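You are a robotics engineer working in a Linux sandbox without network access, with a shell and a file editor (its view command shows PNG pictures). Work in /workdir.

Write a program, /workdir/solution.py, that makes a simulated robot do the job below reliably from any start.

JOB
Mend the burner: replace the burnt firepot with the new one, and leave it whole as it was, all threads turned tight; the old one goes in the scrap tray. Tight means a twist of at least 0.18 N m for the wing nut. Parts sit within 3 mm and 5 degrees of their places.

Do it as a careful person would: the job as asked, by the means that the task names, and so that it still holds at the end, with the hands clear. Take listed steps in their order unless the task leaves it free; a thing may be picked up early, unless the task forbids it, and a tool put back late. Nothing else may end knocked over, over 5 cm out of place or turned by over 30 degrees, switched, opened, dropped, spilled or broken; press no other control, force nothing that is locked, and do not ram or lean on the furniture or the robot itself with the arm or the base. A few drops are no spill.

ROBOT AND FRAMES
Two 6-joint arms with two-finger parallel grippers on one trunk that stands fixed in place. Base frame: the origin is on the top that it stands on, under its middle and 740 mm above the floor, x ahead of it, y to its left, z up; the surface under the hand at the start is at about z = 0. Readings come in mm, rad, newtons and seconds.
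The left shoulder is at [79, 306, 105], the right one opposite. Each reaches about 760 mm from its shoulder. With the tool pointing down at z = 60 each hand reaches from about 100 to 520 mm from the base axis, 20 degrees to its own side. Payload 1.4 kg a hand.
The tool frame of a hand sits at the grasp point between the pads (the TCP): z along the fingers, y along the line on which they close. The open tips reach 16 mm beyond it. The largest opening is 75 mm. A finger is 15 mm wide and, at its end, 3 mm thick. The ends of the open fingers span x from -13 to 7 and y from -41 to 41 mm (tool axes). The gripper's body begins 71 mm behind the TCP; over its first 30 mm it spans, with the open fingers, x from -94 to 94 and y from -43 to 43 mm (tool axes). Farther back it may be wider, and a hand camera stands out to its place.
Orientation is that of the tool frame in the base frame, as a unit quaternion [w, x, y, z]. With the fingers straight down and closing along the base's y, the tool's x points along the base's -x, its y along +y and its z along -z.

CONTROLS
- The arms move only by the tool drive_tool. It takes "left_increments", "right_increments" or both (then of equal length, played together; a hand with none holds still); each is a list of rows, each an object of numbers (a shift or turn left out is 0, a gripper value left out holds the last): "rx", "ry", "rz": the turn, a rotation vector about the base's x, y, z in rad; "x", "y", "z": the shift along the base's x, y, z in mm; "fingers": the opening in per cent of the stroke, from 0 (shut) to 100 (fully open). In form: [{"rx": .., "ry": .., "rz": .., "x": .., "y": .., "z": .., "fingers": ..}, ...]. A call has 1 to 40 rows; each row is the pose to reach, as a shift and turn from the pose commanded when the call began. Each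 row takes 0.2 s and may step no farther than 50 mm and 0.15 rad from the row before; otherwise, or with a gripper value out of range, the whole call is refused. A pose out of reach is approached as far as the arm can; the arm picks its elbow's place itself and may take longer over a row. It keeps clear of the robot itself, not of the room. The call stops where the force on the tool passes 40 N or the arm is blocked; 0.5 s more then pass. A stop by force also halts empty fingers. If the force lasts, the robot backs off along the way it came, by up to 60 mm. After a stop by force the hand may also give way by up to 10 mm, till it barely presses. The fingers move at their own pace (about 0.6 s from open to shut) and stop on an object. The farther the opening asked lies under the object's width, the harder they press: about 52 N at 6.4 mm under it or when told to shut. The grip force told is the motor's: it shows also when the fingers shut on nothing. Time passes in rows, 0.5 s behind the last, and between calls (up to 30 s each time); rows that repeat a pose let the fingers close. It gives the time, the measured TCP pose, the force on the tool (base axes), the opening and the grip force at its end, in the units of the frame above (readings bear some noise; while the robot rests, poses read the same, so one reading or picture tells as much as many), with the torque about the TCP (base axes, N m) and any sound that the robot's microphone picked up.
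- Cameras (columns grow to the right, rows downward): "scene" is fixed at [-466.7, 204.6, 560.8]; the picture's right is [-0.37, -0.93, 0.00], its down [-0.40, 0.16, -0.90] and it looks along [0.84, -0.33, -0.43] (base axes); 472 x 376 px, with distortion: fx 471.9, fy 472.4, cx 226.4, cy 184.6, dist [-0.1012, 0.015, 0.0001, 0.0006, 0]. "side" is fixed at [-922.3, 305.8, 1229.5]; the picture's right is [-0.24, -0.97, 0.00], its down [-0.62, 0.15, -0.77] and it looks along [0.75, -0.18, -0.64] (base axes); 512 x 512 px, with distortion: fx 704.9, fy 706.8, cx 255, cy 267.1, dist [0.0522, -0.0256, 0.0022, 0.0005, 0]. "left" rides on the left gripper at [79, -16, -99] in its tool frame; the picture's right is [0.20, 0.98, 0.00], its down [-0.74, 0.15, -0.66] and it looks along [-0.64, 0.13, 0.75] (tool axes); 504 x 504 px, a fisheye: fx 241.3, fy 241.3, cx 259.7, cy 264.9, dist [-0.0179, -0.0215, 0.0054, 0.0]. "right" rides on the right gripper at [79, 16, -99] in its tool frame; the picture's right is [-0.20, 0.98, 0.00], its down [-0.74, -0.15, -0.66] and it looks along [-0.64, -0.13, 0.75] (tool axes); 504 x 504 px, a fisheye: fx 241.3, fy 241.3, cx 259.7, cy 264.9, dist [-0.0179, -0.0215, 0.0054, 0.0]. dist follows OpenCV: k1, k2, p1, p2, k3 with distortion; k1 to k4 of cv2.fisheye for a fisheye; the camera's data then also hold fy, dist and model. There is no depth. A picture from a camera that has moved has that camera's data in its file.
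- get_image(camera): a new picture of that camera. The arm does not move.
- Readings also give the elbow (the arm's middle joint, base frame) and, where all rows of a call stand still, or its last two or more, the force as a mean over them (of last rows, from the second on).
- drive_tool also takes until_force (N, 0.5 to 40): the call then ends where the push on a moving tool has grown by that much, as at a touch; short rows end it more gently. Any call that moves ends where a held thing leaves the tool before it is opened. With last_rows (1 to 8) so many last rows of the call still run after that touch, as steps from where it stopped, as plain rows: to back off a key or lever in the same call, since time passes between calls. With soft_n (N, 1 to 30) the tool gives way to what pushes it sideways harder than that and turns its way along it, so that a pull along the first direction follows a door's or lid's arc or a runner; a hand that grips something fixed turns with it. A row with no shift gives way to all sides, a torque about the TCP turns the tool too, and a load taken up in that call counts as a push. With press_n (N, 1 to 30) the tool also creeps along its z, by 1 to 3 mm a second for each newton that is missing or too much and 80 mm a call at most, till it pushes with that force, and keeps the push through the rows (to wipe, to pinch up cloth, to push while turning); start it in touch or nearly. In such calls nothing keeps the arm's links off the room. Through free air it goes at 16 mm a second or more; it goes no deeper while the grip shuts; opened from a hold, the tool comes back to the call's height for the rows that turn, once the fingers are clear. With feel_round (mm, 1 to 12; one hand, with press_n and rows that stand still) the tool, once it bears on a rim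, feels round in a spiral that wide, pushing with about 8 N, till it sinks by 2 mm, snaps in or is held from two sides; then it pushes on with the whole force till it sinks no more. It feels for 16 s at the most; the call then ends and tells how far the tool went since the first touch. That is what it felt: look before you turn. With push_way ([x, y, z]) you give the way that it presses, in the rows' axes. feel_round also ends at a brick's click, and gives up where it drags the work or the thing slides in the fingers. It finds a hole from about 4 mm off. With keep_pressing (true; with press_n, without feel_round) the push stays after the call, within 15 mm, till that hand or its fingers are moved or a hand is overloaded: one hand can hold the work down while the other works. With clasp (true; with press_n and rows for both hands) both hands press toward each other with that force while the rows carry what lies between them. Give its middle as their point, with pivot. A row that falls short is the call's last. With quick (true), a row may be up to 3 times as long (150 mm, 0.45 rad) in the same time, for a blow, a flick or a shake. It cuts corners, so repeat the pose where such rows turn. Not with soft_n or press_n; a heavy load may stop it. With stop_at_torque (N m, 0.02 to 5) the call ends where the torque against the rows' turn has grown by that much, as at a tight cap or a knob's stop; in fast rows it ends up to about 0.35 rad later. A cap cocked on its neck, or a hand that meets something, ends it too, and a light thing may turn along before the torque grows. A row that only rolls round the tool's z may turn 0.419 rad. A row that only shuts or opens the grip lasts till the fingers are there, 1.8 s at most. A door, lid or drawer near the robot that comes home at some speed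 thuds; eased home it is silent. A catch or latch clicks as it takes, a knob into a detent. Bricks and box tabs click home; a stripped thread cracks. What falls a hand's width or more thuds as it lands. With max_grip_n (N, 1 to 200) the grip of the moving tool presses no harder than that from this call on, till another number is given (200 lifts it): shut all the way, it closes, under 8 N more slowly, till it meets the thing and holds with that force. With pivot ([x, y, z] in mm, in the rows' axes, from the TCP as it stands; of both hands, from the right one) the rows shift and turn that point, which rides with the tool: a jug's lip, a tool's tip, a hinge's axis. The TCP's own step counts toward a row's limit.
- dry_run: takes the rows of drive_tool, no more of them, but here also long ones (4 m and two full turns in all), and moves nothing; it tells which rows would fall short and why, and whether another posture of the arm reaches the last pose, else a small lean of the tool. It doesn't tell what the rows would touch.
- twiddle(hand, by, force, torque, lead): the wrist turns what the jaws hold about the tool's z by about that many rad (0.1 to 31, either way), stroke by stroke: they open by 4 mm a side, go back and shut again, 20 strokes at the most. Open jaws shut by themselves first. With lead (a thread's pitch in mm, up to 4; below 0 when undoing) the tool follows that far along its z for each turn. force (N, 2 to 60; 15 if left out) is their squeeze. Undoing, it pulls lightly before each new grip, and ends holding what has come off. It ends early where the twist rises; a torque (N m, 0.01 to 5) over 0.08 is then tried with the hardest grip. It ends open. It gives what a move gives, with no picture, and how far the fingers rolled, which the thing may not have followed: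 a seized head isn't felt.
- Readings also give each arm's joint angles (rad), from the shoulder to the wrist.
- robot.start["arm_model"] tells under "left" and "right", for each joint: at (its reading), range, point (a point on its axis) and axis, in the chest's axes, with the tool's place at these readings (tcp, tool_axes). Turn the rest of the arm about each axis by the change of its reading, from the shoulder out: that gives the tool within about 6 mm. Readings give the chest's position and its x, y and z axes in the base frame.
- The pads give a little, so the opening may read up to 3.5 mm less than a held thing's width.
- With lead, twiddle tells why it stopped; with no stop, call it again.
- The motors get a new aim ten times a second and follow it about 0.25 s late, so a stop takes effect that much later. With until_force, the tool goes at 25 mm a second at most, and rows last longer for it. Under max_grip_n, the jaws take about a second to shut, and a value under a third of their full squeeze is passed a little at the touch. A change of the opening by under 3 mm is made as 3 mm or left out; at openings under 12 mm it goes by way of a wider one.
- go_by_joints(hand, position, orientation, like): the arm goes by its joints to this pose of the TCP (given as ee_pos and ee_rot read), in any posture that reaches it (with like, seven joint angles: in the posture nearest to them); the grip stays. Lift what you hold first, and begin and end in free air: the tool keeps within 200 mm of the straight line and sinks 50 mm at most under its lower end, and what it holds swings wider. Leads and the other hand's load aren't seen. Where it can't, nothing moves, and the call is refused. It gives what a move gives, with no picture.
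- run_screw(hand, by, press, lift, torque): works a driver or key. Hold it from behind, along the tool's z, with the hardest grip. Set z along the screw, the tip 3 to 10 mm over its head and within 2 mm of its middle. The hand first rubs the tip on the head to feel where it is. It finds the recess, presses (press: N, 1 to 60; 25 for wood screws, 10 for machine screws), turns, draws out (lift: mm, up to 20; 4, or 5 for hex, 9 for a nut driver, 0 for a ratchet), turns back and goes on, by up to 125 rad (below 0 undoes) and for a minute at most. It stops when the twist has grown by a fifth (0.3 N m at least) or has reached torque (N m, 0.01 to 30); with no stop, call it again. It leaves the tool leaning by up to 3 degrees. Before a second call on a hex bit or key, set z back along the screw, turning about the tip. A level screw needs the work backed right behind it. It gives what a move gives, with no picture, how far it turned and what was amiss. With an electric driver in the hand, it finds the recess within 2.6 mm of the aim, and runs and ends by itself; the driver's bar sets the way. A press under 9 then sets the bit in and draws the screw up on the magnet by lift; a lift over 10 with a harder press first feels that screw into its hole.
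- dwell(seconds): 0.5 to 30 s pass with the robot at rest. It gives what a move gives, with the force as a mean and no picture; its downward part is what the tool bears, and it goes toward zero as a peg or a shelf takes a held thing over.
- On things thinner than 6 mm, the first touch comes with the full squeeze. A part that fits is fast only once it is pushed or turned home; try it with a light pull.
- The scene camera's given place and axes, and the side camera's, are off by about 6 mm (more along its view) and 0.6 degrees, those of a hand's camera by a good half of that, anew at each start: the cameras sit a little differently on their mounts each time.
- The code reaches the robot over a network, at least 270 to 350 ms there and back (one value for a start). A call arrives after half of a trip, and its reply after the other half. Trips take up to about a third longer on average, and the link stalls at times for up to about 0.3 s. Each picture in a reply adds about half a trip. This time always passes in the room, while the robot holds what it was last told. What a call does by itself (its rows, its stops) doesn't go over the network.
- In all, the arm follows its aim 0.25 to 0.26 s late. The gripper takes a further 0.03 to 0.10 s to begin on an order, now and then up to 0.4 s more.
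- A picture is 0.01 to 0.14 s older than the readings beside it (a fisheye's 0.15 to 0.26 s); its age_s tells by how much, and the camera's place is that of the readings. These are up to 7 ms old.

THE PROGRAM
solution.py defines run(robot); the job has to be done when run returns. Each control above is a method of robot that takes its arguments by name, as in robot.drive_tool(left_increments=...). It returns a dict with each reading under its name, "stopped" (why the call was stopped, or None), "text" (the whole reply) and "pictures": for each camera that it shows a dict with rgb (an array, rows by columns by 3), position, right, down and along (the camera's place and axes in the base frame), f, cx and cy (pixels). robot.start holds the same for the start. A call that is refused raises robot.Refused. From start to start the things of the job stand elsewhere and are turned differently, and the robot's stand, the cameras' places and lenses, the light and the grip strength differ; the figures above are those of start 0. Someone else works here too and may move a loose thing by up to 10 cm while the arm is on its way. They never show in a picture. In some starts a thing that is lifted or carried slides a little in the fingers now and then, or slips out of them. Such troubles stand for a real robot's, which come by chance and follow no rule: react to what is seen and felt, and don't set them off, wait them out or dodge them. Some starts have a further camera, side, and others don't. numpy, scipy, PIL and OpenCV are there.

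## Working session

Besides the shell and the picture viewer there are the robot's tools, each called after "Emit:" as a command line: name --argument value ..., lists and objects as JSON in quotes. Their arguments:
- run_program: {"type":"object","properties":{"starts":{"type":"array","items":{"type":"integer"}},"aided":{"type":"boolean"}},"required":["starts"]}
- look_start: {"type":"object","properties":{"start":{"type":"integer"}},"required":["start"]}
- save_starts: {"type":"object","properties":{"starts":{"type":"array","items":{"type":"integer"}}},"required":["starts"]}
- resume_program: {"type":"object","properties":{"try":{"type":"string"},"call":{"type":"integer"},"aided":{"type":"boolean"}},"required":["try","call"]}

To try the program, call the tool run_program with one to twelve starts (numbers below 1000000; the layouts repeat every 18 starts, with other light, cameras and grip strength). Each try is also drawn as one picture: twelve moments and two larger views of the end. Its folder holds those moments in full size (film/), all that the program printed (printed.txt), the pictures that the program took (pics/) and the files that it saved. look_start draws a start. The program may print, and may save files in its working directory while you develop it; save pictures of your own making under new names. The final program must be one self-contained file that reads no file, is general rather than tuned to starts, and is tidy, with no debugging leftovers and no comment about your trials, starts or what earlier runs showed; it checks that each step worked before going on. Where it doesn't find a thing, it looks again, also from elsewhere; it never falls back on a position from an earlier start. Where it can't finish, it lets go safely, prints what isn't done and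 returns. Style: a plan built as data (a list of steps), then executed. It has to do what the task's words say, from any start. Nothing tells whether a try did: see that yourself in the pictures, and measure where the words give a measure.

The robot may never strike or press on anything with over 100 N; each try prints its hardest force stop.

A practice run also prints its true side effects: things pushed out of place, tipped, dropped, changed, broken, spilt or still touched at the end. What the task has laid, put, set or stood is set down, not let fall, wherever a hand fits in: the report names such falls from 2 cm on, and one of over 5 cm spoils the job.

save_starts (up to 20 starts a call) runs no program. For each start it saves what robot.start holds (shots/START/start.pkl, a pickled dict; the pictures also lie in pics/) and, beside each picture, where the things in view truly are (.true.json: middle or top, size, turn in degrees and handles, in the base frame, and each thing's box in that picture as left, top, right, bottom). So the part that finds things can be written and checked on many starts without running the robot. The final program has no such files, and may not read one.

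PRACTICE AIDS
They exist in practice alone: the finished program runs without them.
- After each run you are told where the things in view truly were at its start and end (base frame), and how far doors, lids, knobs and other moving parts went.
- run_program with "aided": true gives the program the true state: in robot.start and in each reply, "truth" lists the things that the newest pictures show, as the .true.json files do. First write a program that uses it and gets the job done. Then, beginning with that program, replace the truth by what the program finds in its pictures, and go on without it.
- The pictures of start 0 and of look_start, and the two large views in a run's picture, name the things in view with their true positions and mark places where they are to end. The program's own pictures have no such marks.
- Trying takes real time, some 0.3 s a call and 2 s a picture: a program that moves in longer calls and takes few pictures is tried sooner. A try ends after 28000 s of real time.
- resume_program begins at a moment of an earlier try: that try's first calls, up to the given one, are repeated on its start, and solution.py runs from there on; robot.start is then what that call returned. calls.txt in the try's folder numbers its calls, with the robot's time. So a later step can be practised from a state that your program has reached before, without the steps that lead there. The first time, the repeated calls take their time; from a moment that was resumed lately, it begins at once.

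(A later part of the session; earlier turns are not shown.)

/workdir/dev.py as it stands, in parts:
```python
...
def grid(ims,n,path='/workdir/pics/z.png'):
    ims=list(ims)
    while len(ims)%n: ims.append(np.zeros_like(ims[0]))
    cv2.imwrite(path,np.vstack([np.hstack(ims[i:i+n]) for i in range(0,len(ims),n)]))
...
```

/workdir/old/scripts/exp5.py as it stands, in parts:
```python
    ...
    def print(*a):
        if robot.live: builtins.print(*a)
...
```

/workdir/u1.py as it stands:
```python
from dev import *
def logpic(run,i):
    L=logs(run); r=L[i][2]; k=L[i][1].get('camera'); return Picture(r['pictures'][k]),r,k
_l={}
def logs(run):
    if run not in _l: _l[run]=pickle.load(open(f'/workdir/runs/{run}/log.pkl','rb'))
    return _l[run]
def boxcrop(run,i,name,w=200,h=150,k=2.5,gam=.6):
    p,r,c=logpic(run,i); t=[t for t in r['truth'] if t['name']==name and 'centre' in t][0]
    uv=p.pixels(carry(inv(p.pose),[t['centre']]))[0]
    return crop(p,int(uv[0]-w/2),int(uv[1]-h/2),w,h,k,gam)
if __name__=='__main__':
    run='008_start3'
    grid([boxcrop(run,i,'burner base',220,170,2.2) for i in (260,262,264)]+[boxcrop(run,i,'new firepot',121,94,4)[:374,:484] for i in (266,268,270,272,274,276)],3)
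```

Emit:
run_program --starts '[72,73,74,75,76,77,78,79,80,81,82,83]' --aided false

```text
start 72: the program ran to its end; ended at 1120 s after 558 calls; force stops 0; side effects: none; picture: runs/016_start72/film.png
truly, at the start (base frame, mm): burner base middle [250.0, 88.0, 48.0], turned -58.0 degrees; new firepot middle [288.0, -143.0, 30.0], turned 48.0 degrees; baffle bar middle [238.0, 81.0, 92.0], turned -58.0 degrees; wing nut middle [202.0, 138.0, 98.0], turned -58.0 degrees; wing nut middle [273.0, 23.0, 98.0], turned -58.0 degrees; burnt firepot middle [238.0, 81.0, 52.0], turned -58.0 degrees; scrap tray top [455.0, -184.0, 4.0], turned 11.0 degrees; scrap tray middle [455.0, -184.0, 11.0], turned 11.0 degrees; white tile shard middle [163.0, 516.0, 9.0], turned -136.0 degrees; leaflet middle [524.0, 174.0, 133.0], turned -40.0 degrees
truly, at the end (base frame, mm): burner base middle [250.0, 89.0, 48.0], turned -59.0 degrees; new firepot middle [238.0, 82.0, 52.0], turned 121.0 degrees; baffle bar middle [238.0, 82.0, 92.0], turned -58.0 degrees; wing nut middle [202.0, 140.0, 98.0], turned 49.0 degrees; wing nut middle [273.0, 24.0, 98.0], turned -146.0 degrees; burnt firepot middle [456.0, -185.0, 34.0], turned -169.0 degrees; scrap tray top [455.0, -184.0, 4.0], turned 11.0 degrees; white tile shard middle [163.0, 516.0, 9.0], turned -136.0 degrees; leaflet middle [524.0, 174.0, 133.0], turned -40.0 degrees; scrap tray middle [455.0, -184.0, 11.0], turned 11.0 degrees
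The burner is mended.

start 73: the program ran to its end; ended at 990 s after 437 calls; force stops 0; side effects: none; picture: runs/016_start73/film.png
truly, at the start (base frame, mm): burner base middle [399.0, 183.0, 48.0], turned -23.0 degrees; new firepot middle [224.0, -56.0, 30.0], turned 174.0 degrees; baffle bar middle [394.0, 169.0, 92.0], turned -23.0 degrees; wing nut middle [331.0, 195.0, 98.0], turned -23.0 degrees; wing nut middle [456.0, 142.0, 98.0], turned -23.0 degrees; burnt firepot middle [394.0, 169.0, 52.0], turned -23.0 degrees; scrap tray top [430.0, -177.0, 4.0], turned 64.0 degrees; scrap tray middle [430.0, -177.0, 11.0], turned 64.0 degrees; leaflet middle [647.0, 148.0, 133.0], turned -83.0 degrees; white tile shard middle [630.0, 500.0, 9.0], turned 179.0 degrees
truly, at the end (base frame, mm): burner base middle [400.0, 183.0, 48.0], turned -23.0 degrees; new firepot middle [394.0, 169.0, 52.0], turned 157.0 degrees; baffle bar middle [393.0, 169.0, 92.0], turned -23.0 degrees; wing nut middle [331.0, 195.0, 98.0], turned 65.0 degrees; wing nut middle [456.0, 142.0, 98.0], turned -116.0 degrees; burnt firepot middle [430.0, -179.0, 34.0], turned -56.0 degrees; scrap tray top [430.0, -178.0, 4.0], turned 64.0 degrees; scrap tray middle [430.0, -178.0, 11.0], turned 64.0 degrees
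The burner is mended.

start 74: the program ran to its end; ended at 1120 s after 512 calls; force stops 0; side effects: none; picture: runs/016_start74/film.png
truly, at the start (base frame, mm): burner base middle [303.0, -61.0, 48.0], turned -68.0 degrees; new firepot middle [408.0, -207.0, 30.0], turned 22.0 degrees; baffle bar middle [289.0, -67.0, 92.0], turned -68.0 degrees; wing nut middle [263.0, -4.0, 98.0], turned -68.0 degrees; wing nut middle [314.0, -130.0, 98.0], turned -68.0 degrees; burnt firepot middle [289.0, -67.0, 52.0], turned -68.0 degrees; scrap tray top [743.0, -276.0, 4.0], turned 82.0 degrees; white tile shard middle [304.0, 374.0, 9.0], turned -136.0 degrees; leaflet middle [549.0, 60.0, 133.0], turned -31.0 degrees; scrap tray middle [743.0, -276.0, 11.0], turned 82.0 degrees
truly, at the end (base frame, mm): burner base middle [303.0, -61.0, 48.0], turned -68.0 degrees; new firepot middle [289.0, -67.0, 52.0], turned -68.0 degrees; baffle bar middle [290.0, -68.0, 92.0], turned -68.0 degrees; wing nut middle [263.0, -4.0, 98.0], turned 135.0 degrees; wing nut middle [314.0, -130.0, 98.0], turned 120.0 degrees; burnt firepot middle [739.0, -275.0, 34.0], turned 7.0 degrees; scrap tray top [740.0, -275.0, 4.0], turned 82.0 degrees; white tile shard middle [304.0, 374.0, 9.0], turned -136.0 degrees
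Trouble: the fingers missed the first nut
Trouble: the fingers missed the second nut
The burner is mended.

start 75: the program ran to its end; ended at 987 s after 454 calls; force stops 0; side effects: none; picture: runs/016_start75/film.png
truly, at the start (base frame, mm): burner base middle [313.0, -40.0, 48.0], turned -64.0 degrees; new firepot middle [312.0, -230.0, 30.0], turned 135.0 degrees; baffle bar middle [300.0, -46.0, 92.0], turned -64.0 degrees; wing nut middle [270.0, 15.0, 98.0], turned -64.0 degrees; wing nut middle [330.0, -107.0, 98.0], turned -64.0 degrees; burnt firepot middle [300.0, -46.0, 52.0], turned -64.0 degrees; scrap tray top [467.0, -332.0, 4.0], turned 51.0 degrees; scrap tray middle [467.0, -332.0, 11.0], turned 51.0 degrees; white tile shard middle [127.0, 480.0, 9.0], turned -136.0 degrees; leaflet middle [444.0, 139.0, 133.0], turned -47.0 degrees
truly, at the end (base frame, mm): burner base middle [313.0, -41.0, 48.0], turned -64.0 degrees; new firepot middle [300.0, -48.0, 52.0], turned 115.0 degrees; baffle bar middle [299.0, -48.0, 92.0], turned -65.0 degrees; wing nut middle [270.0, 14.0, 98.0], turned 141.0 degrees; wing nut middle [329.0, -109.0, 98.0], turned 124.0 degrees; burnt firepot middle [469.0, -331.0, 34.0], turned 51.0 degrees; scrap tray top [467.0, -332.0, 4.0], turned 51.0 degrees; leaflet middle [443.0, 139.0, 133.0], turned -47.0 degrees; white tile shard middle [127.0, 480.0, 9.0], turned -136.0 degrees; scrap tray middle [467.0, -332.0, 11.0], turned 51.0 degrees
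The burner is mended.

start 76: the program ran to its end; ended at 1062 s after 465 calls; force stops 0; side effects: none; picture: runs/016_start76/film.png
truly, at the start (base frame, mm): burner base middle [175.0, 56.0, 48.0], turned -35.0 degrees; new firepot middle [366.0, 58.0, 30.0], turned -60.0 degrees; baffle bar middle [167.0, 43.0, 92.0], turned -35.0 degrees; wing nut middle [111.0, 82.0, 98.0], turned -35.0 degrees; wing nut middle [223.0, 5.0, 98.0], turned -35.0 degrees; burnt firepot middle [167.0, 43.0, 52.0], turned -35.0 degrees; scrap tray top [692.0, 88.0, 4.0], turned 101.0 degrees; leaflet middle [399.0, 327.0, 133.0], turned -13.0 degrees; scrap tray middle [692.0, 88.0, 11.0], turned 101.0 degrees
truly, at the end (base frame, mm): burner base middle [175.0, 56.0, 48.0], turned -35.0 degrees; new firepot middle [167.0, 43.0, 52.0], turned -34.0 degrees; baffle bar middle [168.0, 43.0, 92.0], turned 145.0 degrees; wing nut middle [111.0, 82.0, 98.0], turned 6.0 degrees; wing nut middle [223.0, 5.0, 98.0], turned -156.0 degrees; burnt firepot middle [687.0, 90.0, 34.0], turned -19.0 degrees; scrap tray top [688.0, 88.0, 4.0], turned 101.0 degrees; leaflet middle [399.0, 327.0, 133.0], turned -13.0 degrees
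Trouble: the left arm was stopped in row 2 (left hand): the held thing left the tool; the commanded pose is now the mea
The burner is mended.

start 77: the program ran to its end; ended at 1135 s after 554 calls; force stops 0; side effects: none; picture: runs/016_start77/film.png
truly, at the start (base frame, mm): burner base middle [392.0, -94.0, 48.0], turned -32.0 degrees; new firepot middle [204.0, 65.0, 30.0], turned 14.0 degrees; baffle bar middle [385.0, -107.0, 92.0], turned -32.0 degrees; wing nut middle [327.0, -71.0, 98.0], turned -32.0 degrees; wing nut middle [442.0, -143.0, 98.0], turned -32.0 degrees; burnt firepot middle [385.0, -107.0, 52.0], turned -32.0 degrees; scrap tray top [454.0, -355.0, 4.0], turned 51.0 degrees; scrap tray middle [454.0, -355.0, 11.0], turned 51.0 degrees; leaflet middle [530.0, 124.0, 133.0], turned -48.0 degrees; white tile shard middle [127.0, 480.0, 9.0], turned -136.0 degrees
truly, at the end (base frame, mm): burner base middle [393.0, -93.0, 48.0], turned -32.0 degrees; new firepot middle [384.0, -106.0, 52.0], turned -32.0 degrees; baffle bar middle [386.0, -106.0, 92.0], turned -32.0 degrees; wing nut middle [327.0, -70.0, 98.0], turned 125.0 degrees; wing nut middle [443.0, -142.0, 98.0], turned 94.0 degrees; burnt firepot middle [454.0, -354.0, 34.0], turned 51.0 degrees; scrap tray top [454.0, -355.0, 4.0], turned 51.0 degrees; scrap tray middle [454.0, -355.0, 11.0], turned 51.0 degrees; white tile shard middle [127.0, 480.0, 9.0], turned -136.0 degrees; leaflet middle [530.0, 124.0, 133.0], turned -48.0 degrees
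The burner is mended.

start 78: the program ran to its end; ended at 1335 s after 615 calls; force stops 0; side effects: none; picture: runs/016_start78/film.png
truly, at the start (base frame, mm): burner base middle [312.0, -173.0, 48.0], turned 8.0 degrees; new firepot middle [515.0, -257.0, 30.0], turned 143.0 degrees; baffle bar middle [314.0, -188.0, 92.0], turned 8.0 degrees; wing nut middle [247.0, -197.0, 98.0], turned 8.0 degrees; wing nut middle [382.0, -178.0, 98.0], turned 8.0 degrees; burnt firepot middle [314.0, -188.0, 52.0], turned 8.0 degrees; scrap tray top [612.0, -77.0, 4.0], turned 131.0 degrees; leaflet middle [482.0, 193.0, 133.0], turned 15.0 degrees; scrap tray middle [612.0, -77.0, 11.0], turned 131.0 degrees
truly, at the end (base frame, mm): burner base middle [313.0, -173.0, 48.0], turned 8.0 degrees; new firepot middle [315.0, -188.0, 52.0], turned 9.0 degrees; baffle bar middle [316.0, -188.0, 92.0], turned 8.0 degrees; wing nut middle [248.0, -197.0, 98.0], turned 103.0 degrees; wing nut middle [383.0, -178.0, 98.0], turned 107.0 degrees; burnt firepot middle [616.0, -78.0, 34.0], turned 11.0 degrees; scrap tray top [614.0, -76.0, 4.0], turned 131.0 degrees; leaflet middle [482.0, 193.0, 133.0], turned 15.0 degrees
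Trouble: the right arm was stopped in row 9 (right hand): the held thing left the tool; the commanded pose is now the m
Trouble: the right arm was blocked
The burner is mended.

start 79: the program ran to its end; ended at 1021 s after 459 calls; force stops 0; side effects: none; picture: runs/016_start79/film.png
truly, at the start (base frame, mm): burner base middle [251.0, 82.0, 48.0], turned -92.0 degrees; new firepot middle [369.0, -102.0, 30.0], turned -4.0 degrees; baffle bar middle [236.0, 82.0, 92.0], turned -92.0 degrees; wing nut middle [238.0, 150.0, 98.0], turned -92.0 degrees; wing nut middle [234.0, 14.0, 98.0], turned -92.0 degrees; burnt firepot middle [236.0, 82.0, 52.0], turned -92.0 degrees; scrap tray top [510.0, -273.0, 4.0], turned 12.0 degrees; scrap tray middle [510.0, -273.0, 11.0], turned 12.0 degrees; white tile shard middle [163.0, 516.0, 9.0], turned -136.0 degrees; leaflet middle [548.0, 154.0, 133.0], turned -38.0 degrees
truly, at the end (base frame, mm): burner base middle [251.0, 82.0, 48.0], turned -92.0 degrees; new firepot middle [236.0, 82.0, 52.0], turned 88.0 degrees; baffle bar middle [235.0, 84.0, 92.0], turned -92.0 degrees; wing nut middle [238.0, 151.0, 98.0], turned 51.0 degrees; wing nut middle [233.0, 15.0, 98.0], turned -160.0 degrees; burnt firepot middle [510.0, -274.0, 34.0], turned -168.0 degrees; scrap tray top [510.0, -273.0, 4.0], turned 12.0 degrees; white tile shard middle [163.0, 516.0, 9.0], turned -136.0 degrees; scrap tray middle [510.0, -273.0, 11.0], turned 12.0 degrees; leaflet middle [548.0, 154.0, 133.0], turned -38.0 degrees
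The burner is mended.

start 80: the program ran to its end; ended at 1080 s after 457 calls; force stops 0; side effects: none; picture: runs/016_start80/film.png
truly, at the start (base frame, mm): burner base middle [252.0, -53.0, 48.0], turned -46.0 degrees; new firepot middle [444.0, 173.0, 30.0], turned -95.0 degrees; baffle bar middle [242.0, -63.0, 92.0], turned -46.0 degrees; wing nut middle [194.0, -15.0, 98.0], turned -46.0 degrees; wing nut middle [289.0, -112.0, 98.0], turned -46.0 degrees; burnt firepot middle [242.0, -63.0, 52.0], turned -46.0 degrees; scrap tray top [471.0, -18.0, 4.0], turned -67.0 degrees; leaflet middle [378.0, 377.0, 133.0], turned -3.0 degrees; scrap tray middle [471.0, -18.0, 11.0], turned -67.0 degrees
truly, at the end (base frame, mm): burner base middle [253.0, -53.0, 48.0], turned -46.0 degrees; new firepot middle [242.0, -62.0, 52.0], turned -46.0 degrees; baffle bar middle [242.0, -63.0, 92.0], turned 134.0 degrees; wing nut middle [194.0, -15.0, 98.0], turned -32.0 degrees; wing nut middle [289.0, -112.0, 98.0], turned 120.0 degrees; burnt firepot middle [471.0, -16.0, 34.0], turned -82.0 degrees; scrap tray top [471.0, -18.0, 4.0], turned -67.0 degrees; leaflet middle [378.0, 377.0, 133.0], turned -3.0 degrees
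Trouble: the right arm was stopped in row 5 (right hand): the held thing left the tool; the commanded pose is now the m
The burner is mended.

start 81: the program ran to its end; ended at 972 s after 447 calls; force stops 0; side effects: none; picture: runs/016_start81/film.png
truly, at the start (base frame, mm): burner base middle [268.0, -122.0, 48.0], turned -96.0 degrees; new firepot middle [499.0, -327.0, 30.0], turned 51.0 degrees; baffle bar middle [253.0, -120.0, 92.0], turned -96.0 degrees; wing nut middle [260.0, -52.0, 98.0], turned -96.0 degrees; wing nut middle [246.0, -188.0, 98.0], turned -96.0 degrees; burnt firepot middle [253.0, -120.0, 52.0], turned -96.0 degrees; scrap tray top [300.0, -335.0, 4.0], turned -76.0 degrees; scrap tray middle [300.0, -335.0, 11.0], turned -76.0 degrees; white tile shard middle [680.0, 250.0, 9.0], turned 179.0 degrees; leaflet middle [709.0, -159.0, 133.0], turned -96.0 degrees
truly, at the end (base frame, mm): burner base middle [268.0, -121.0, 48.0], turned -96.0 degrees; new firepot middle [253.0, -120.0, 52.0], turned 84.0 degrees; baffle bar middle [252.0, -120.0, 92.0], turned -96.0 degrees; wing nut middle [260.0, -52.0, 98.0], turned -42.0 degrees; wing nut middle [246.0, -188.0, 98.0], turned -73.0 degrees; burnt firepot middle [303.0, -336.0, 34.0], turned 104.0 degrees; scrap tray top [300.0, -335.0, 4.0], turned -76.0 degrees; scrap tray middle [300.0, -335.0, 11.0], turned -76.0 degrees
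The burner is mended.

start 82: the program ran to its end; ended at 940 s after 417 calls; force stops 0; side effects: none; picture: runs/016_start82/film.png
truly, at the start (base frame, mm): burner base middle [272.0, 325.0, 48.0], turned -90.0 degrees; new firepot middle [408.0, 297.0, 30.0], turned -112.0 degrees; baffle bar middle [257.0, 326.0, 92.0], turned -90.0 degrees; wing nut middle [257.0, 394.0, 98.0], turned -90.0 degrees; wing nut middle [256.0, 258.0, 98.0], turned -90.0 degrees; burnt firepot middle [257.0, 326.0, 52.0], turned -90.0 degrees; scrap tray top [534.0, -29.0, 4.0], turned 13.0 degrees; leaflet middle [687.0, 374.0, 133.0], turned -100.0 degrees; scrap tray middle [534.0, -29.0, 11.0], turned 13.0 degrees
truly, at the end (base frame, mm): burner base middle [271.0, 325.0, 48.0], turned -91.0 degrees; new firepot middle [257.0, 326.0, 52.0], turned 90.0 degrees; baffle bar middle [256.0, 325.0, 92.0], turned -90.0 degrees; wing nut middle [257.0, 393.0, 98.0], turned -71.0 degrees; wing nut middle [256.0, 257.0, 98.0], turned 69.0 degrees; burnt firepot middle [538.0, -24.0, 34.0], turned -167.0 degrees; scrap tray top [534.0, -29.0, 4.0], turned 13.0 degrees
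The burner is mended.

start 83: the program ran to its end; ended at 1067 s after 488 calls; force stops 0; side effects: none; picture: runs/016_start83/film.png
truly, at the start (base frame, mm): burner base middle [220.0, 113.0, 48.0], turned -48.0 degrees; new firepot middle [456.0, -126.0, 30.0], turned -167.0 degrees; baffle bar middle [209.0, 102.0, 92.0], turned -48.0 degrees; wing nut middle [163.0, 153.0, 98.0], turned -48.0 degrees; wing nut middle [254.0, 52.0, 98.0], turned -48.0 degrees; burnt firepot middle [209.0, 102.0, 52.0], turned -48.0 degrees; scrap tray top [610.0, 112.0, 4.0], turned -20.0 degrees; leaflet middle [419.0, 356.0, 133.0], turned -1.0 degrees; scrap tray middle [610.0, 112.0, 11.0], turned -20.0 degrees
truly, at the end (base frame, mm): burner base middle [221.0, 114.0, 48.0], turned -49.0 degrees; new firepot middle [210.0, 103.0, 52.0], turned -49.0 degrees; baffle bar middle [210.0, 104.0, 92.0], turned -48.0 degrees; wing nut middle [165.0, 155.0, 98.0], turned -140.0 degrees; wing nut middle [255.0, 53.0, 98.0], turned 30.0 degrees; burnt firepot middle [605.0, 113.0, 34.0], turned -21.0 degrees; scrap tray top [610.0, 112.0, 4.0], turned -20.0 degrees; leaflet middle [419.0, 356.0, 133.0], turned -1.0 degrees
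The burner is mended.
```

```bash
cd /workdir; for s in 72 73 74 75 76 77 78 79 80 81 82 83; do echo "== $s: $(grep -h 'tighten' runs/016_start$s/notes.txt | awk '{printf "%s/%s/%s ", $4,$6,$8}') | wiggles $(grep -c wiggle runs/016_start$s/notes.txt) | seatedF $(grep -c 'seated False' runs/016_start$s/notes.txt) | comesupT $(grep -c 'comes_up True' runs/016_start$s/notes.txt) | NO $(grep -c ' NO ' runs/016_start$s/notes.txt) | search $(grep -c ' search ' runs/016_start$s/notes.txt) | taken $(grep -c ' taken ' runs/016_start$s/notes.txt)"; done; grep -n "!!\|track_down" runs/016_start*/notes.txt | sed 's/runs.016_start//; s/.notes.txt//' | cut -c1-190
```

```text
== 72: False/0.38/0.09 True/0.38/0.41 False/0.38/0.12 True/0.38/0.45  | wiggles 1 | seatedF 0 | comesupT 2 | NO 0 | search 0 | taken 8
== 73: True/0.38/0.45 True/0.37/0.43  | wiggles 0 | seatedF 0 | comesupT 2 | NO 0 | search 0 | taken 8
== 74: True/0.38/0.48 True/0.40/0.44  | wiggles 0 | seatedF 0 | comesupT 2 | NO 0 | search 0 | taken 9
== 75: True/0.37/0.35 True/0.36/0.39  | wiggles 1 | seatedF 0 | comesupT 3 | NO 0 | search 0 | taken 8
== 76: True/0.38/0.41 True/0.39/0.47  | wiggles 0 | seatedF 0 | comesupT 2 | NO 0 | search 1 | taken 9
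== 77: True/0.38/0.39 False/0.38/0.05 True/0.38/0.45  | wiggles 1 | seatedF 0 | comesupT 2 | NO 0 | search 0 | taken 8
== 78: True/0.39/0.44 True/0.38/0.43  | wiggles 7 | seatedF 6 | comesupT 2 | NO 0 | search 1 | taken 9
== 79: True/0.38/0.40 True/0.37/0.40  | wiggles 0 | seatedF 0 | comesupT 3 | NO 0 | search 0 | taken 8
== 80: True/0.39/0.51 True/0.38/0.42  | wiggles 0 | seatedF 0 | comesupT 2 | NO 1 | search 1 | taken 9
== 81: True/0.36/0.38 True/0.38/0.42  | wiggles 1 | seatedF 0 | comesupT 2 | NO 0 | search 0 | taken 8
== 82: True/0.39/0.44 True/0.39/0.50  | wiggles 0 | seatedF 0 | comesupT 2 | NO 0 | search 0 | taken 8
== 83: True/0.39/0.43 True/0.38/0.43  | wiggles 0 | seatedF 0 | comesupT 4 | NO 0 | search 0 | taken 8
74:413:387 840  !! Trouble('the fingers missed the first nut')
74:518:477 1063  !! Trouble('the fingers missed the second nut')
76:288:257 565     !! Trouble('the left arm was stopped in row 2 (left hand): the held thing left the tool; the commanded pose is now the measured one')
76:298:268 583    track_down bar True reach 200 [149.9 -129.7 0.0 -32.2 0.0] inb [95 -143 7] lie (0, 0)  cpu9.7
76:304:274 606    track_down bar True reach 70 [148.8 -128.3 0.0 147.7 0.0] inb [95 -143 7] lie (0, 0)  cpu7.6
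78:249:215 517   !! Trouble('the right arm was stopped in row 9 (right hand): the held thing left the tool; the commanded pose is now the measured one')
78:260:225 534    track_down new pot False reach 200 [383.9 -192.0 137.7 -5.9 1.9] inb [70 -14 168] lie (0, 0)  cpu11.8
78:271:243 584    track_down new pot True reach 420 [646.8 -201.3 0.0 132.6 0.0] inb [330 -61 31] lie (0, 0)  cpu47.6
78:275:249 627    track_down new pot True reach 70 [644.9 -201.9 0.0 132.4 0.0] inb [328 -61 31] lie (0, 0)  cpu7.7
78:289:259 647       !! Trouble('the right arm was blocked')
80:299:261 585   !! Trouble('the right arm was stopped in row 5 (right hand): the held thing left the tool; the commanded pose is now the measured one')
80:308:271 600    track_down bar True reach 200 [484.0 -254.7 0.0 53.3 0.0] inb [291 59 11] lie (0, 0)  cpu9.0
80:313:277 623    track_down bar True reach 70 [483.7 -254.8 0.0 -126.4 0.0] inb [291 59 11] lie (0, 0)  cpu7.9
```

View /workdir/runs/016_start76/film.png

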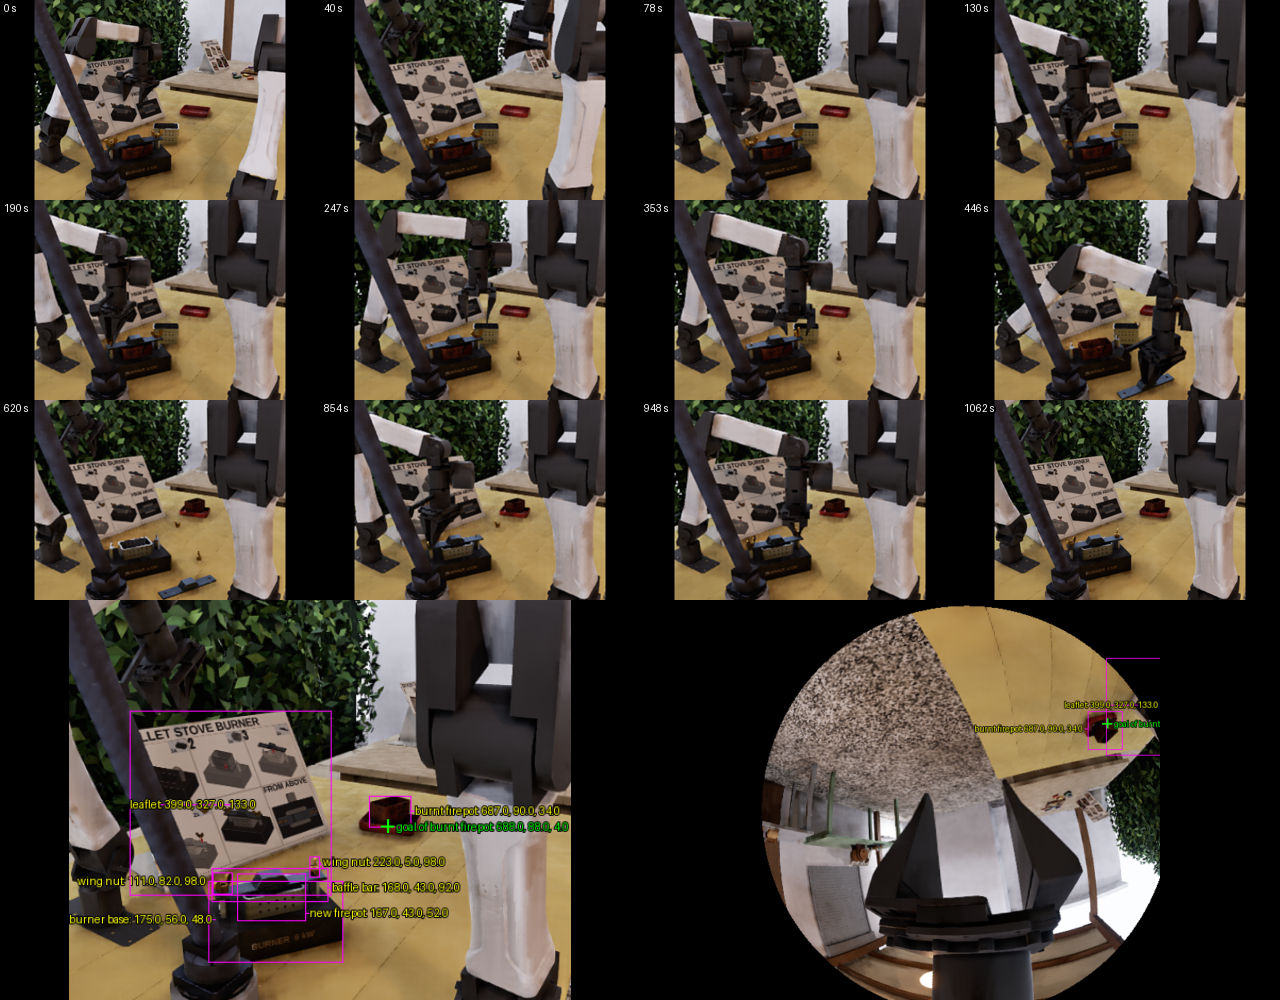

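```bash
cd /workdir; sed -n 388,416p runs/016_start74/notes.txt | cut -c1-150; echo; sed -n 505,520p runs/016_start74/notes.txt | cut -c1-150
```

```text
359 736   see burner OK ex0.75/467/c0 d [-0.6 0.5 0.4 0.1 0.1 -0.0] at [285.6 -60.3 1.4 -67.0 0.7]  
359 736  reach miss 1.2 [-0.2 -0.6 -1.7] F[3 4 1] 
360 740  set_nut 90.80 gap 13.4 tq 0.10 F[2 1 0]  
361 744  reach miss 1.0 [-0.9 -0.1 -0.8] F[-2 -3 -1] 
362 749  set_nut 90.30 gap 13.3 tq 0.07 F[0 2 0]  
365 755  reach miss 2.2 [0.1 1.5 3.1] F[-1 -2 -1] 
366 759  set_nut 89.80 gap 13.3 tq 0.03 F[4 3 2]  
367 763  aim right burner 1.30
369 766   reach miss 1.2 [-1.0 -0.4 -0.9] F[1 1 1] 
370 766   see burner OK ex0.75/464/c0 d [1.1 -1.6 -0.6 -0.2 -0.2 -0.1] at [285.6 -60.4 1.4 -67.0 0.7]  
370 766  reach miss 0.9 [-0.4 0.7 -0.1] F[1 1 1] 
371 770  set_nut 89.30 gap 13.3 tq 0.08 F[4 4 2]  
373 776  reach miss 1.0 [-0.4 -0.7 -0.9] F[1 1 0] 
374 781  set_nut 88.80 gap 13.4 tq 0.05 F[0 2 1]  
376 786  reach miss 0.8 [-0.7 0.3 0.5] F[-0 -4 -2] 
377 791  set_nut 88.30 gap 13.3 tq 0.06 F[5 4 3]  
378 795  aim right burner 1.30
378 795   reach miss 0.9 [0.7 -0.5 -0.6] F[2 4 2] 
379 795   see burner OK ex0.74/466/c0 d [0.2 1.1 0.3 0.1 0.0 0.0] at [285.6 -60.3 1.4 -67.0 0.7]  
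379 795  reach miss 0.8 [-0.3 -0.6 -0.9] F[2 4 2] 
381 813  set_nut 87.80 gap 13.4 tq 0.07 F[3 4 1]  
382 817  reach miss 1.1 [-0.4 0.4 -1.7] F[2 3 3] 
384 831  set_nut 87.30 gap 13.3 tq 0.11 F[2 3 1]  
385 835  reach miss 1.3 [1.1 -0.3 -1.4] F[2 2 1] 
386 838  STOP right stopped in row 11 (right hand): the torque grew by the amount asked; the commanded pose is F [2 4 3] tq-0.07
387 840  !! Trouble('the fingers missed the first nut')
387 840 recover
390 845 screw_on first nut
390 845  come_to_nut first nut -0.26

464 1006  reach miss 0.4 [-0.1 -0.4 0.1] F[-0 0 0] 
465 1010  set_nut 88.80 gap 13.4 tq 0.03 F[3 2 -0]  
466 1014  reach miss 0.4 [-0.3 -0.1 -0.2] F[3 2 2] 
467 1018  set_nut 88.30 gap 13.4 tq 0.09 F[3 2 0]  
468 1022  aim right burner 1.30
468 1022   reach miss 0.7 [0.0 0.6 0.7] F[2 2 1] 
469 1022   see burner OK ex0.74/279/c0 d [-0.2 0.7 -0.0 0.1 0.1 -0.0] at [286.7 -60.8 0.7 -66.9 0.5]  
469 1022  reach miss 0.7 [-0.4 0.4 0.9] F[2 2 1] 
471 1037  set_nut 87.80 gap 13.4 tq 0.10 F[2 2 1]  
472 1041  reach miss 0.7 [-0.6 0.1 -0.1] F[3 2 0] 
474 1056  set_nut 87.30 gap 13.4 tq 0.11 F[1 -1 0]  
475 1060  reach miss 1.0 [-0.3 -0.7 -1.4] F[4 3 3] 
476 1062  STOP right stopped in row 7 (right hand): the torque grew by the amount asked; the commanded pose is  F [1 2 2] tq0.03
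477 1063  !! Trouble('the fingers missed the second nut')
477 1063 recover
480 1068 screw_on second nut
```

```bash
cd /workdir; sed -n 238,250p runs/016_start78/notes.txt | cut -c1-170; sed -n 276,400p runs/016_start78/notes.txt | grep -v "see burner\|reach miss" | cut -c1-150 | head -70
```

```text
205 501     aim right new pot 1.80
206 503      reach miss 1.0 [0.6 0.7 -0.3] F[3 -0 1] 
207 503      see new pot OK ex0.75/173/c0 d [-0.6 -0.6 -0.0 -0.1 -0.1 0.1] at [512.2 -257.6 -0.7 -36.4 0.2]  
207 503     aim right new pot 1.10
208 505      reach miss 0.3 [-0.2 0.1 -0.3] F[9 1 1] 
209 505      see new pot OK ex0.61/155/c0 el0.60/154/c0/0.84 d [-0.3 0.3 0.5 -0.1 0.1 0.1] at [512.3 -257.3 -0.2 -36.3 0.2]  
211 509     taken right gap 53.8 lean 16 
213 512     see new pot OK ex0.63/150/c0 d [0.4 -0.1 0.5 -0.0 -0.0 -0.1] loc [12.5 -0.1 51.2 0.0 16.3 0.1]  
214 514  come_to right burner 78.00
214 514   way right vias 2 gap 16 
215 517   STOP right stopped in row 9 (right hand): the held thing left the tool; the commanded pose is now the F [1 -0 1] tq0.00
215 517   !! Trouble('the right arm was stopped in row 9 (right hand): the held thing left the tool; the commanded pose is now the measured one')
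215 517 recover
249 627   ways r0.0/0 r0.0/0 r0.5/8 
249 627   take new pot
249 627    ways r0.0/0 r0.0/0 r0.5/8 
249 627    pick new pot
249 627     come_to right new pot 73 75
249 627      way right vias 2 gap 17 
251 638      see new pot OK ex0.69/149/c0 d [0.1 2.5 1.2 -0.3 -0.8 -0.6] at [642.9 -203.4 0.8 131.9 0.8]  
251 638     aim right new pot 1.80
253 640      see new pot OK ex0.54/86/c3 el0.46/60/c4/0.55 d [0.5 -0.4 0.2 0.7 1.0 -0.3] at [643.0 -202.9 0.9 131.7 0.4]  
258 645      see new pot OK ex0.64/85/c1 d [-0.6 -0.1 1.0 -0.2 0.2 -0.1] at [643.2 -203.1 1.3 131.6 0.4]  
258 645     aim right new pot 1.10
259 647       !! Trouble('the right arm was blocked')
259 647 recover
262 652 fit_in new pot
262 652  fetch new pot
262 652   ways r0.0/0 r0.0/0 r0.5/8 
262 652   take new pot
262 652    ways r0.0/0 r0.0/0 r0.5/8 
262 652    pick new pot
262 652     come_to right new pot 73 75
262 652      way right vias 0 gap 23 
264 654      see new pot OK ex0.71/122/c2 d [-0.7 -0.6 -0.6 -0.4 -0.8 0.2] at [643.6 -203.3 0.9 131.7 0.5]  
264 654     aim right new pot 1.80
269 660      see new pot OK ex0.64/94/c3 d [2.4 -0.5 -1.2 -0.0 -0.4 0.1] at [642.9 -202.3 0.2 131.8 0.8]  
273 664      see new pot OK ex0.60/85/c2 el0.52/61/c2/0.57 d [-0.2 -0.6 1.3 -0.3 0.5 0.0] at [643.1 -202.3 0.7 131.8 0.6]  
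273 664     aim right new pot 1.10
278 669      see new pot OK ex0.59/35/c1 el0.51/38/c2/0.59 d [0.4 0.9 -0.8 0.4 -0.0 0.0] at [642.6 -202.5 0.3 131.8 0.5]  
283 674      see new pot OK ex0.59/36/c1 el0.45/38/c2/0.61 d [0.1 0.1 -0.2 0.2 -0.1 -0.0] at [642.6 -202.5 0.3 131.8 0.6]  
289 683     taken right gap 53.8 lean 59 
291 685     see new pot OK ex0.66/61/c0 d [-0.6 0.4 0.4 0.4 0.6 0.0] loc [27.0 -0.4 53.9 87.4 -0.5 157.1]  
292 687  come_to right burner 78.00
292 687   way right vias 2 gap 12 cpu4.3
294 697   see new pot OK ex0.67/77/c1 d [-0.2 0.3 0.3 0.2 0.2 -0.1] loc [26.6 -0.7 53.9 87.0 -0.9 157.2]  
294 697  aim right burner 1.50
299 703   see new pot OK ex0.67/68/c5 d [1.5 -0.1 -0.9 -0.1 -1.4 -0.2] loc [28.1 -0.6 53.2 89.0 -0.9 156.4]  
300 705  aim right burner 0.70
305 710   see new pot OK ex0.66/75/c1 d [1.0 -0.0 -0.9 -0.0 -1.2 -0.1] loc [29.4 -0.6 52.8 90.7 -1.0 155.5]  
310 715   see new pot OK ex0.73/111/c0 d [0.2 0.0 -0.2 0.0 -0.2 -0.0] loc [29.7 -0.6 52.7 91.0 -1.0 155.3]  
314 719   see new pot OK ex0.64/78/c1 d [0.2 -0.0 -0.0 -0.0 -0.0 -0.1] loc [29.9 -0.6 52.5 -91.0 1.1 -155.2]  
317 722   see new pot OK ex0.67/85/c1 d [0.1 0.0 0.0 0.0 0.0 -0.1] loc [29.9 -0.6 52.4 -90.9 1.1 -155.1]  
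320 727  lower 23.9 F[1 1 0] 
321 733  wiggle [1.0 2.2 5.3] F[3 1 -1] 
322 734  lower 23.9 F[-2 -2 -1] 
323 734  see new pot OK ex0.72/81/c1 d [0.1 0.0 -0.0 -0.0 0.0 -0.1] loc [30.0 -0.6 52.3 -90.9 1.2 -155.1]  
323 734  seated False [4.8 1.8 24.6 179.9 1.4] 
324 737  aim right burner 0.70
328 740   see new pot OK ex0.67/84/c1 d [0.1 0.0 -0.0 0.0 0.0 -0.1] loc [30.0 -0.6 52.3 -90.8 1.2 -155.1]  
330 744  lower 23.1 F[-3 -1 1] 
331 750  wiggle [-0.7 -0.5 4.3] F[2 2 -0] 
332 751  lower 21.1 F[-7 -3 5] 
333 751  see new pot OK ex0.75/84/c0 d [-0.3 0.1 0.2 0.0 0.0 -0.0] loc [29.7 -0.7 52.5 -90.8 1.3 -155.1]  
333 751  seated False [-0.6 0.6 22.2 -179.8 0.5] 
334 754  aim right burner 0.70
339 758   see new pot OK ex0.71/110/c0 d [-0.1 0.1 0.0 0.0 0.0 -0.0] loc [29.7 -0.7 52.5 -90.8 1.4 -155.1]  
341 760   see new pot OK ex0.68/89/c0 d [0.1 -0.0 -0.0 -0.0 -0.0 -0.0] loc [29.7 -0.7 52.5 -90.8 1.4 -155.0]  
343 764  lower 21.5 F[-6 -0 6] 
344 770  wiggle [-0.1 0.3 4.9] F[1 -2 -1] 
346 773  lower 18.9 F[-10 -2 8] 
347 773  see new pot OK ex0.77/82/c0 d [-0.0 0.1 0.0 0.1 -0.0 -0.0] loc [29.7 -0.8 52.5 -90.8 1.5 -155.0]  
347 773  seated False [-0.8 0.2 21.1 179.9 0.7] 
348 776  aim right burner 0.70
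353 780   see new pot OK ex0.65/83/c0 d [0.1 -0.0 -0.0 -0.0 0.0 -0.1] loc [29.8 -0.8 52.4 -90.8 1.5 -155.0]  
357 785   see new pot OK ex0.70/88/c0 d [-0.1 0.0 0.0 -0.0 -0.0 -0.0] loc [29.7 -0.8 52.4 -90.8 1.5 -155.0]  
359 788  lower 23.6 F[-2 1 -1] 
360 794  wiggle [1.6 1.3 5.1] F[0 1 -3] 
361 796  lower 23.9 F[-3 0 -0] 
362 796  see new pot OK ex0.77/82/c0 d [-0.1 0.0 -0.0 -0.0 0.0 -0.0] loc [29.7 -0.8 52.5 -90.7 1.5 -155.0]  
362 796  seated False [6.0 1.6 24.7 179.8 1.5] 
363 798  aim right burner 0.70
367 801   see new pot OK ex0.66/85/c0 d [0.1 -0.0 -0.0 -0.0 0.0 -0.0] loc [29.7 -0.8 52.4 -90.7 1.5 -154.9]  
```

```bash
cd /workdir; cat > /tmp/q1.py <<'EOF'
from w6 import *
L=logs('016_start74')
for i in (381,382,383,384,385,386,387,388,472,473,474,475,476,477,478):
    n,k,r=L[i]; rows=k.get('right_increments',[]); print(i,r['t'],len(rows),[round(w['rz'],2) for w in rows[:3]+rows[-1:]],[w.get('fingers') for w in rows[:1]],k.get('stop_at_torque'),'gap',r['right_finger_gap'],'grip',r['right_grasp_force'],'tq',r['right_ft_torque'][2],'j6',r['right_joint angles'][6],(r['stopped'] or '')[:20])
EOF
./py /tmp/q1.py | cut -c1-200; sed -n 416,450p runs/016_start74/notes.txt | grep "nut" | cut -c1-150;  sed -n 520,560p runs/016_start74/notes.txt | grep "nut\|tighten" | cut -c1-150
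```

```text
381 812.8 1 [-0.03, -0.03] [0.0] 0.17 gap 13.4 grip 50.0 tq 0.07 j6 1.449 
382 817.1 14 [0.0, 0.14, 0.39, -3.12] [73.33333333333333] None gap 55.3 grip 0.1 tq -0.06 j6 -1.454 
383 829.6 40 [0.0, -0.06, -0.12, -3.14] [0.0] 0.17 gap 13.4 grip 49.5 tq 0.09 j6 1.417 
384 830.7 1 [-0.03, -0.03] [0.0] 0.17 gap 13.3 grip 50.0 tq 0.11 j6 1.438 
385 835.0 14 [0.0, 0.16, 0.39, -3.12] [73.33333333333333] None gap 54.9 grip 0.1 tq -0.01 j6 -1.456 
386 838.3 40 [0.0, -0.04, -0.12, -3.14] [0.0] 0.17 gap 27.8 grip 44.2 tq -0.07 j6 -0.892 stopped in row 11 (r
387 839.6 2 [0.0, 0.0, 0.0] [0.0] None gap 27.7 grip 44.1 tq -0.01 j6 -0.89 
388 841.0 3 [-0.0, -0.0, -0.0, -0.0] [None] None gap 27.7 grip 44.1 tq 0.01 j6 -0.89 
472 1040.6 14 [0.0, 0.15, 0.39, -3.12] [73.33333333333333] None gap 54.6 grip 0.1 tq -0.01 j6 -1.424 
473 1054.7 40 [0.0, -0.06, -0.12, 3.14] [0.0] 0.17 gap 13.4 grip 50.1 tq 0.11 j6 1.377 
474 1055.7 1 [-0.02, -0.02] [0.0] 0.17 gap 13.4 grip 50.0 tq 0.11 j6 1.405 
475 1059.6 14 [0.0, 0.15, 0.39, -3.12] [73.33333333333333] None gap 54.6 grip 0.1 tq -0.02 j6 -1.424 
476 1061.8 40 [0.0, -0.05, -0.12, 3.14] [0.0] 0.17 gap 27.8 grip 40.4 tq 0.03 j6 -1.229 stopped in row 7 (ri
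477 1063.2 2 [0.0, 0.0, 0.0] [0.0] None gap 27.8 grip 40.3 tq 0.03 j6 -1.229 
478 1064.6 3 [0.0, 0.0, 0.0, 0.0] [None] None gap 27.8 grip 39.7 tq 0.02 j6 -1.229 
390 845  come_to_nut first nut -0.26
397 860   see first nut OK ex0.74/38/c1 d [-0.3 -0.0 -1.2 -0.0 -0.0 -9.0] loc [-68.1 -0.2 86.2 39.6 0.0]  
397 860   set_nut 86.19 gap 54.7 tq 0.03 F[-4 -3 -2]  
404 874  set_nut 87.00 gap 13.3 tq -0.06 F[1 4 2]  
412 882   set_nut 87.00 gap 13.4 tq 0.48 F[-2 -4 -1]  
416 887  see first nut OK ex0.74/42/c0 d [0.1 0.2 0.2 -0.0 0.0 5.3] loc [-68.0 -0.1 87.2 -157.5 0.0]  
417 889 screw_on second nut
417 889  start_thread second nut
417 889   fetch second nut
480 1068 screw_on second nut
480 1068  come_to_nut second nut -0.26
487 1082   see second nut OK ex0.70/36/c0 d [-0.3 -0.3 -0.3 0.0 -0.0 2.3] loc [67.9 -0.3 87.0 29.2 0.0]  
487 1082   set_nut 87.04 gap 54.8 tq 0.08 F[-1 -0 -1]  
497 1095  set_nut 87.04 gap 13.3 tq 0.12 F[2 -1 -0]  
500 1102  set_nut 87.00 gap 13.4 tq -0.15 F[2 1 2]  
506 1109   set_nut 87.00 gap 13.4 tq 0.44 F[-4 -3 -0]  
506 1109  tighten True enough 0.40 read 0.44 
510 1114  see second nut OK ex0.73/41/c1 d [0.1 0.4 -0.7 -0.1 0.0 4.2] loc [67.9 -0.3 86.3 -172.6 0.0]  
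```

```bash
cd /workdir; cat > /tmp/q1.py <<'EOF'
from w6 import *
from dev import grid
L=logs('016_start80')
ims=[]
n=[l for l in open('/workdir/runs/016_start80/notes.txt')]
idx=[i for i,(a,k,r) in enumerate(L) if a=='get_image']
print(idx[:12])
for i in idx[:4]:
    r=L[i][2]['pictures']; im=list(r.values())[0]['rgb'][:,:,::-1]; ims.append(im)
grid(ims,4)
EOF
./py /tmp/q1.py
```

```text
[6, 8, 10, 12, 15, 17, 19, 21, 24, 26, 28, 29]
```

View /workdir/pics/z.png

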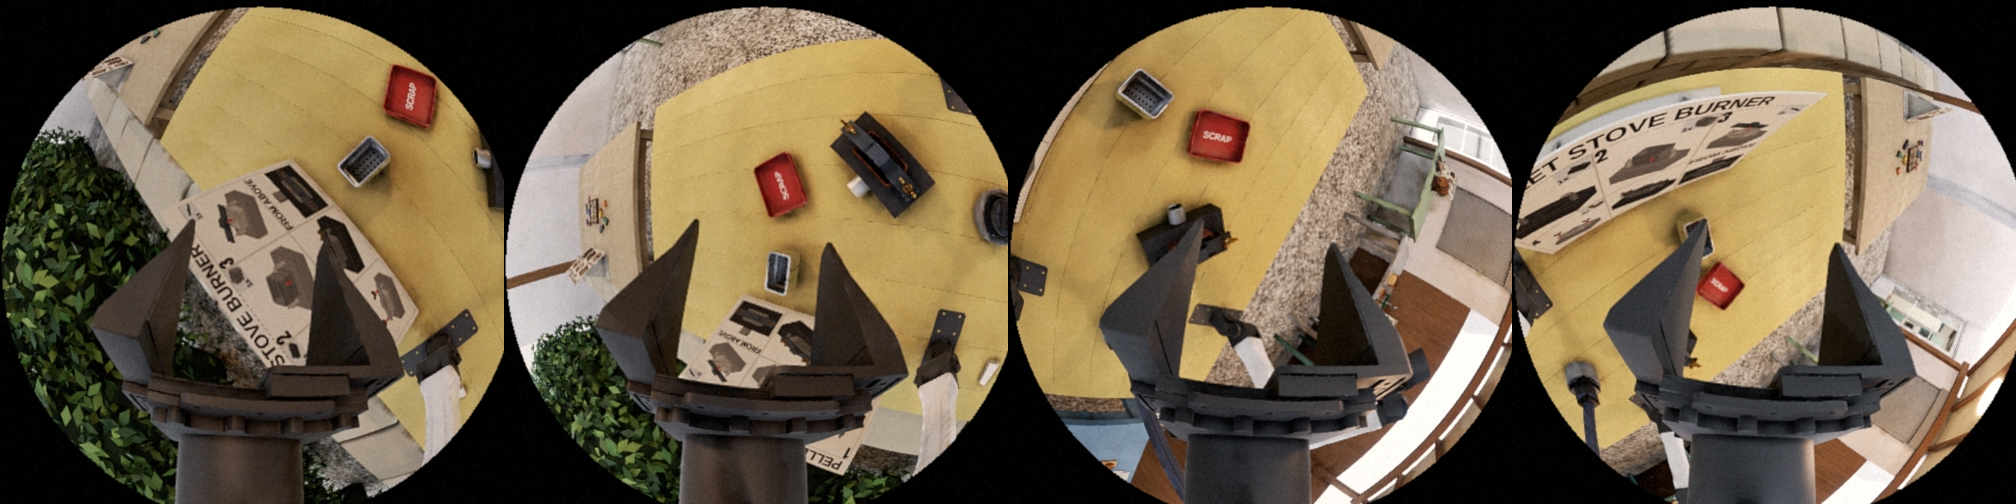

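```bash
cd /workdir; cat > /tmp/q1.py <<'EOF'
from w6 import *
from dev import grid
import re
ims=[]
for s in (72,73,79,81):
    L=logs(f'016_start{s}'); n=[l.split() for l in open(f'/workdir/runs/016_start{s}/notes.txt')]
    i=[int(l[0]) for l in n if l[2:5]==['see','new','pot']][1]
    im=list(L[i][2]['pictures'].values())[0]['rgb'][:,:,::-1]; ims.append(cv2.resize((255*(im[130:330,150:380]/255)**.7).astype(np.uint8),(460,400),interpolation=cv2.INTER_CUBIC))
for s in (72,79):
    L=logs(f'016_start{s}'); n=[l.split() for l in open(f'/workdir/runs/016_start{s}/notes.txt')]
    i=[int(l[0]) for l in n if l[2:4]==['see','bar']][2]
    im=list(L[i][2]['pictures'].values())[0]['rgb'][:,:,::-1]; ims.append(cv2.resize((255*(im[60:360,90:435]/255)**.7).astype(np.uint8),(460,400),interpolation=cv2.INTER_CUBIC))
for s,box in ((76,None),(72,None)):
    im=cv2.imread(sorted(glob.glob(f'/workdir/runs/016_start{s}/film/*'))[-1]); print(im.shape,sorted(glob.glob(f'/workdir/runs/016_start{s}/film/*'))[-3:])
L=logs('016_start76'); im=L[0][2]['pictures']['scene']['rgb'][:,:,::-1]
im=cv2.imread(sorted(glob.glob('/workdir/runs/016_start76/film/*'))[8]); h,w=im.shape[:2]; ims.append(cv2.resize(im[int(.25*h):int(.72*h),int(.1*w):int(.56*w)],(460,400),interpolation=cv2.INTER_CUBIC))
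grid(ims,4)
EOF
./py /tmp/q1.py
```

```text
(400, 640, 3) ['/workdir/runs/016_start76/film/09_854s.png', '/workdir/runs/016_start76/film/10_948s.png', '/workdir/runs/016_start76/film/11_1062s.png']
(400, 640, 3) ['/workdir/runs/016_start72/film/09_807s.png', '/workdir/runs/016_start72/film/10_956s.png', '/workdir/runs/016_start72/film/11_1120s.png']
```

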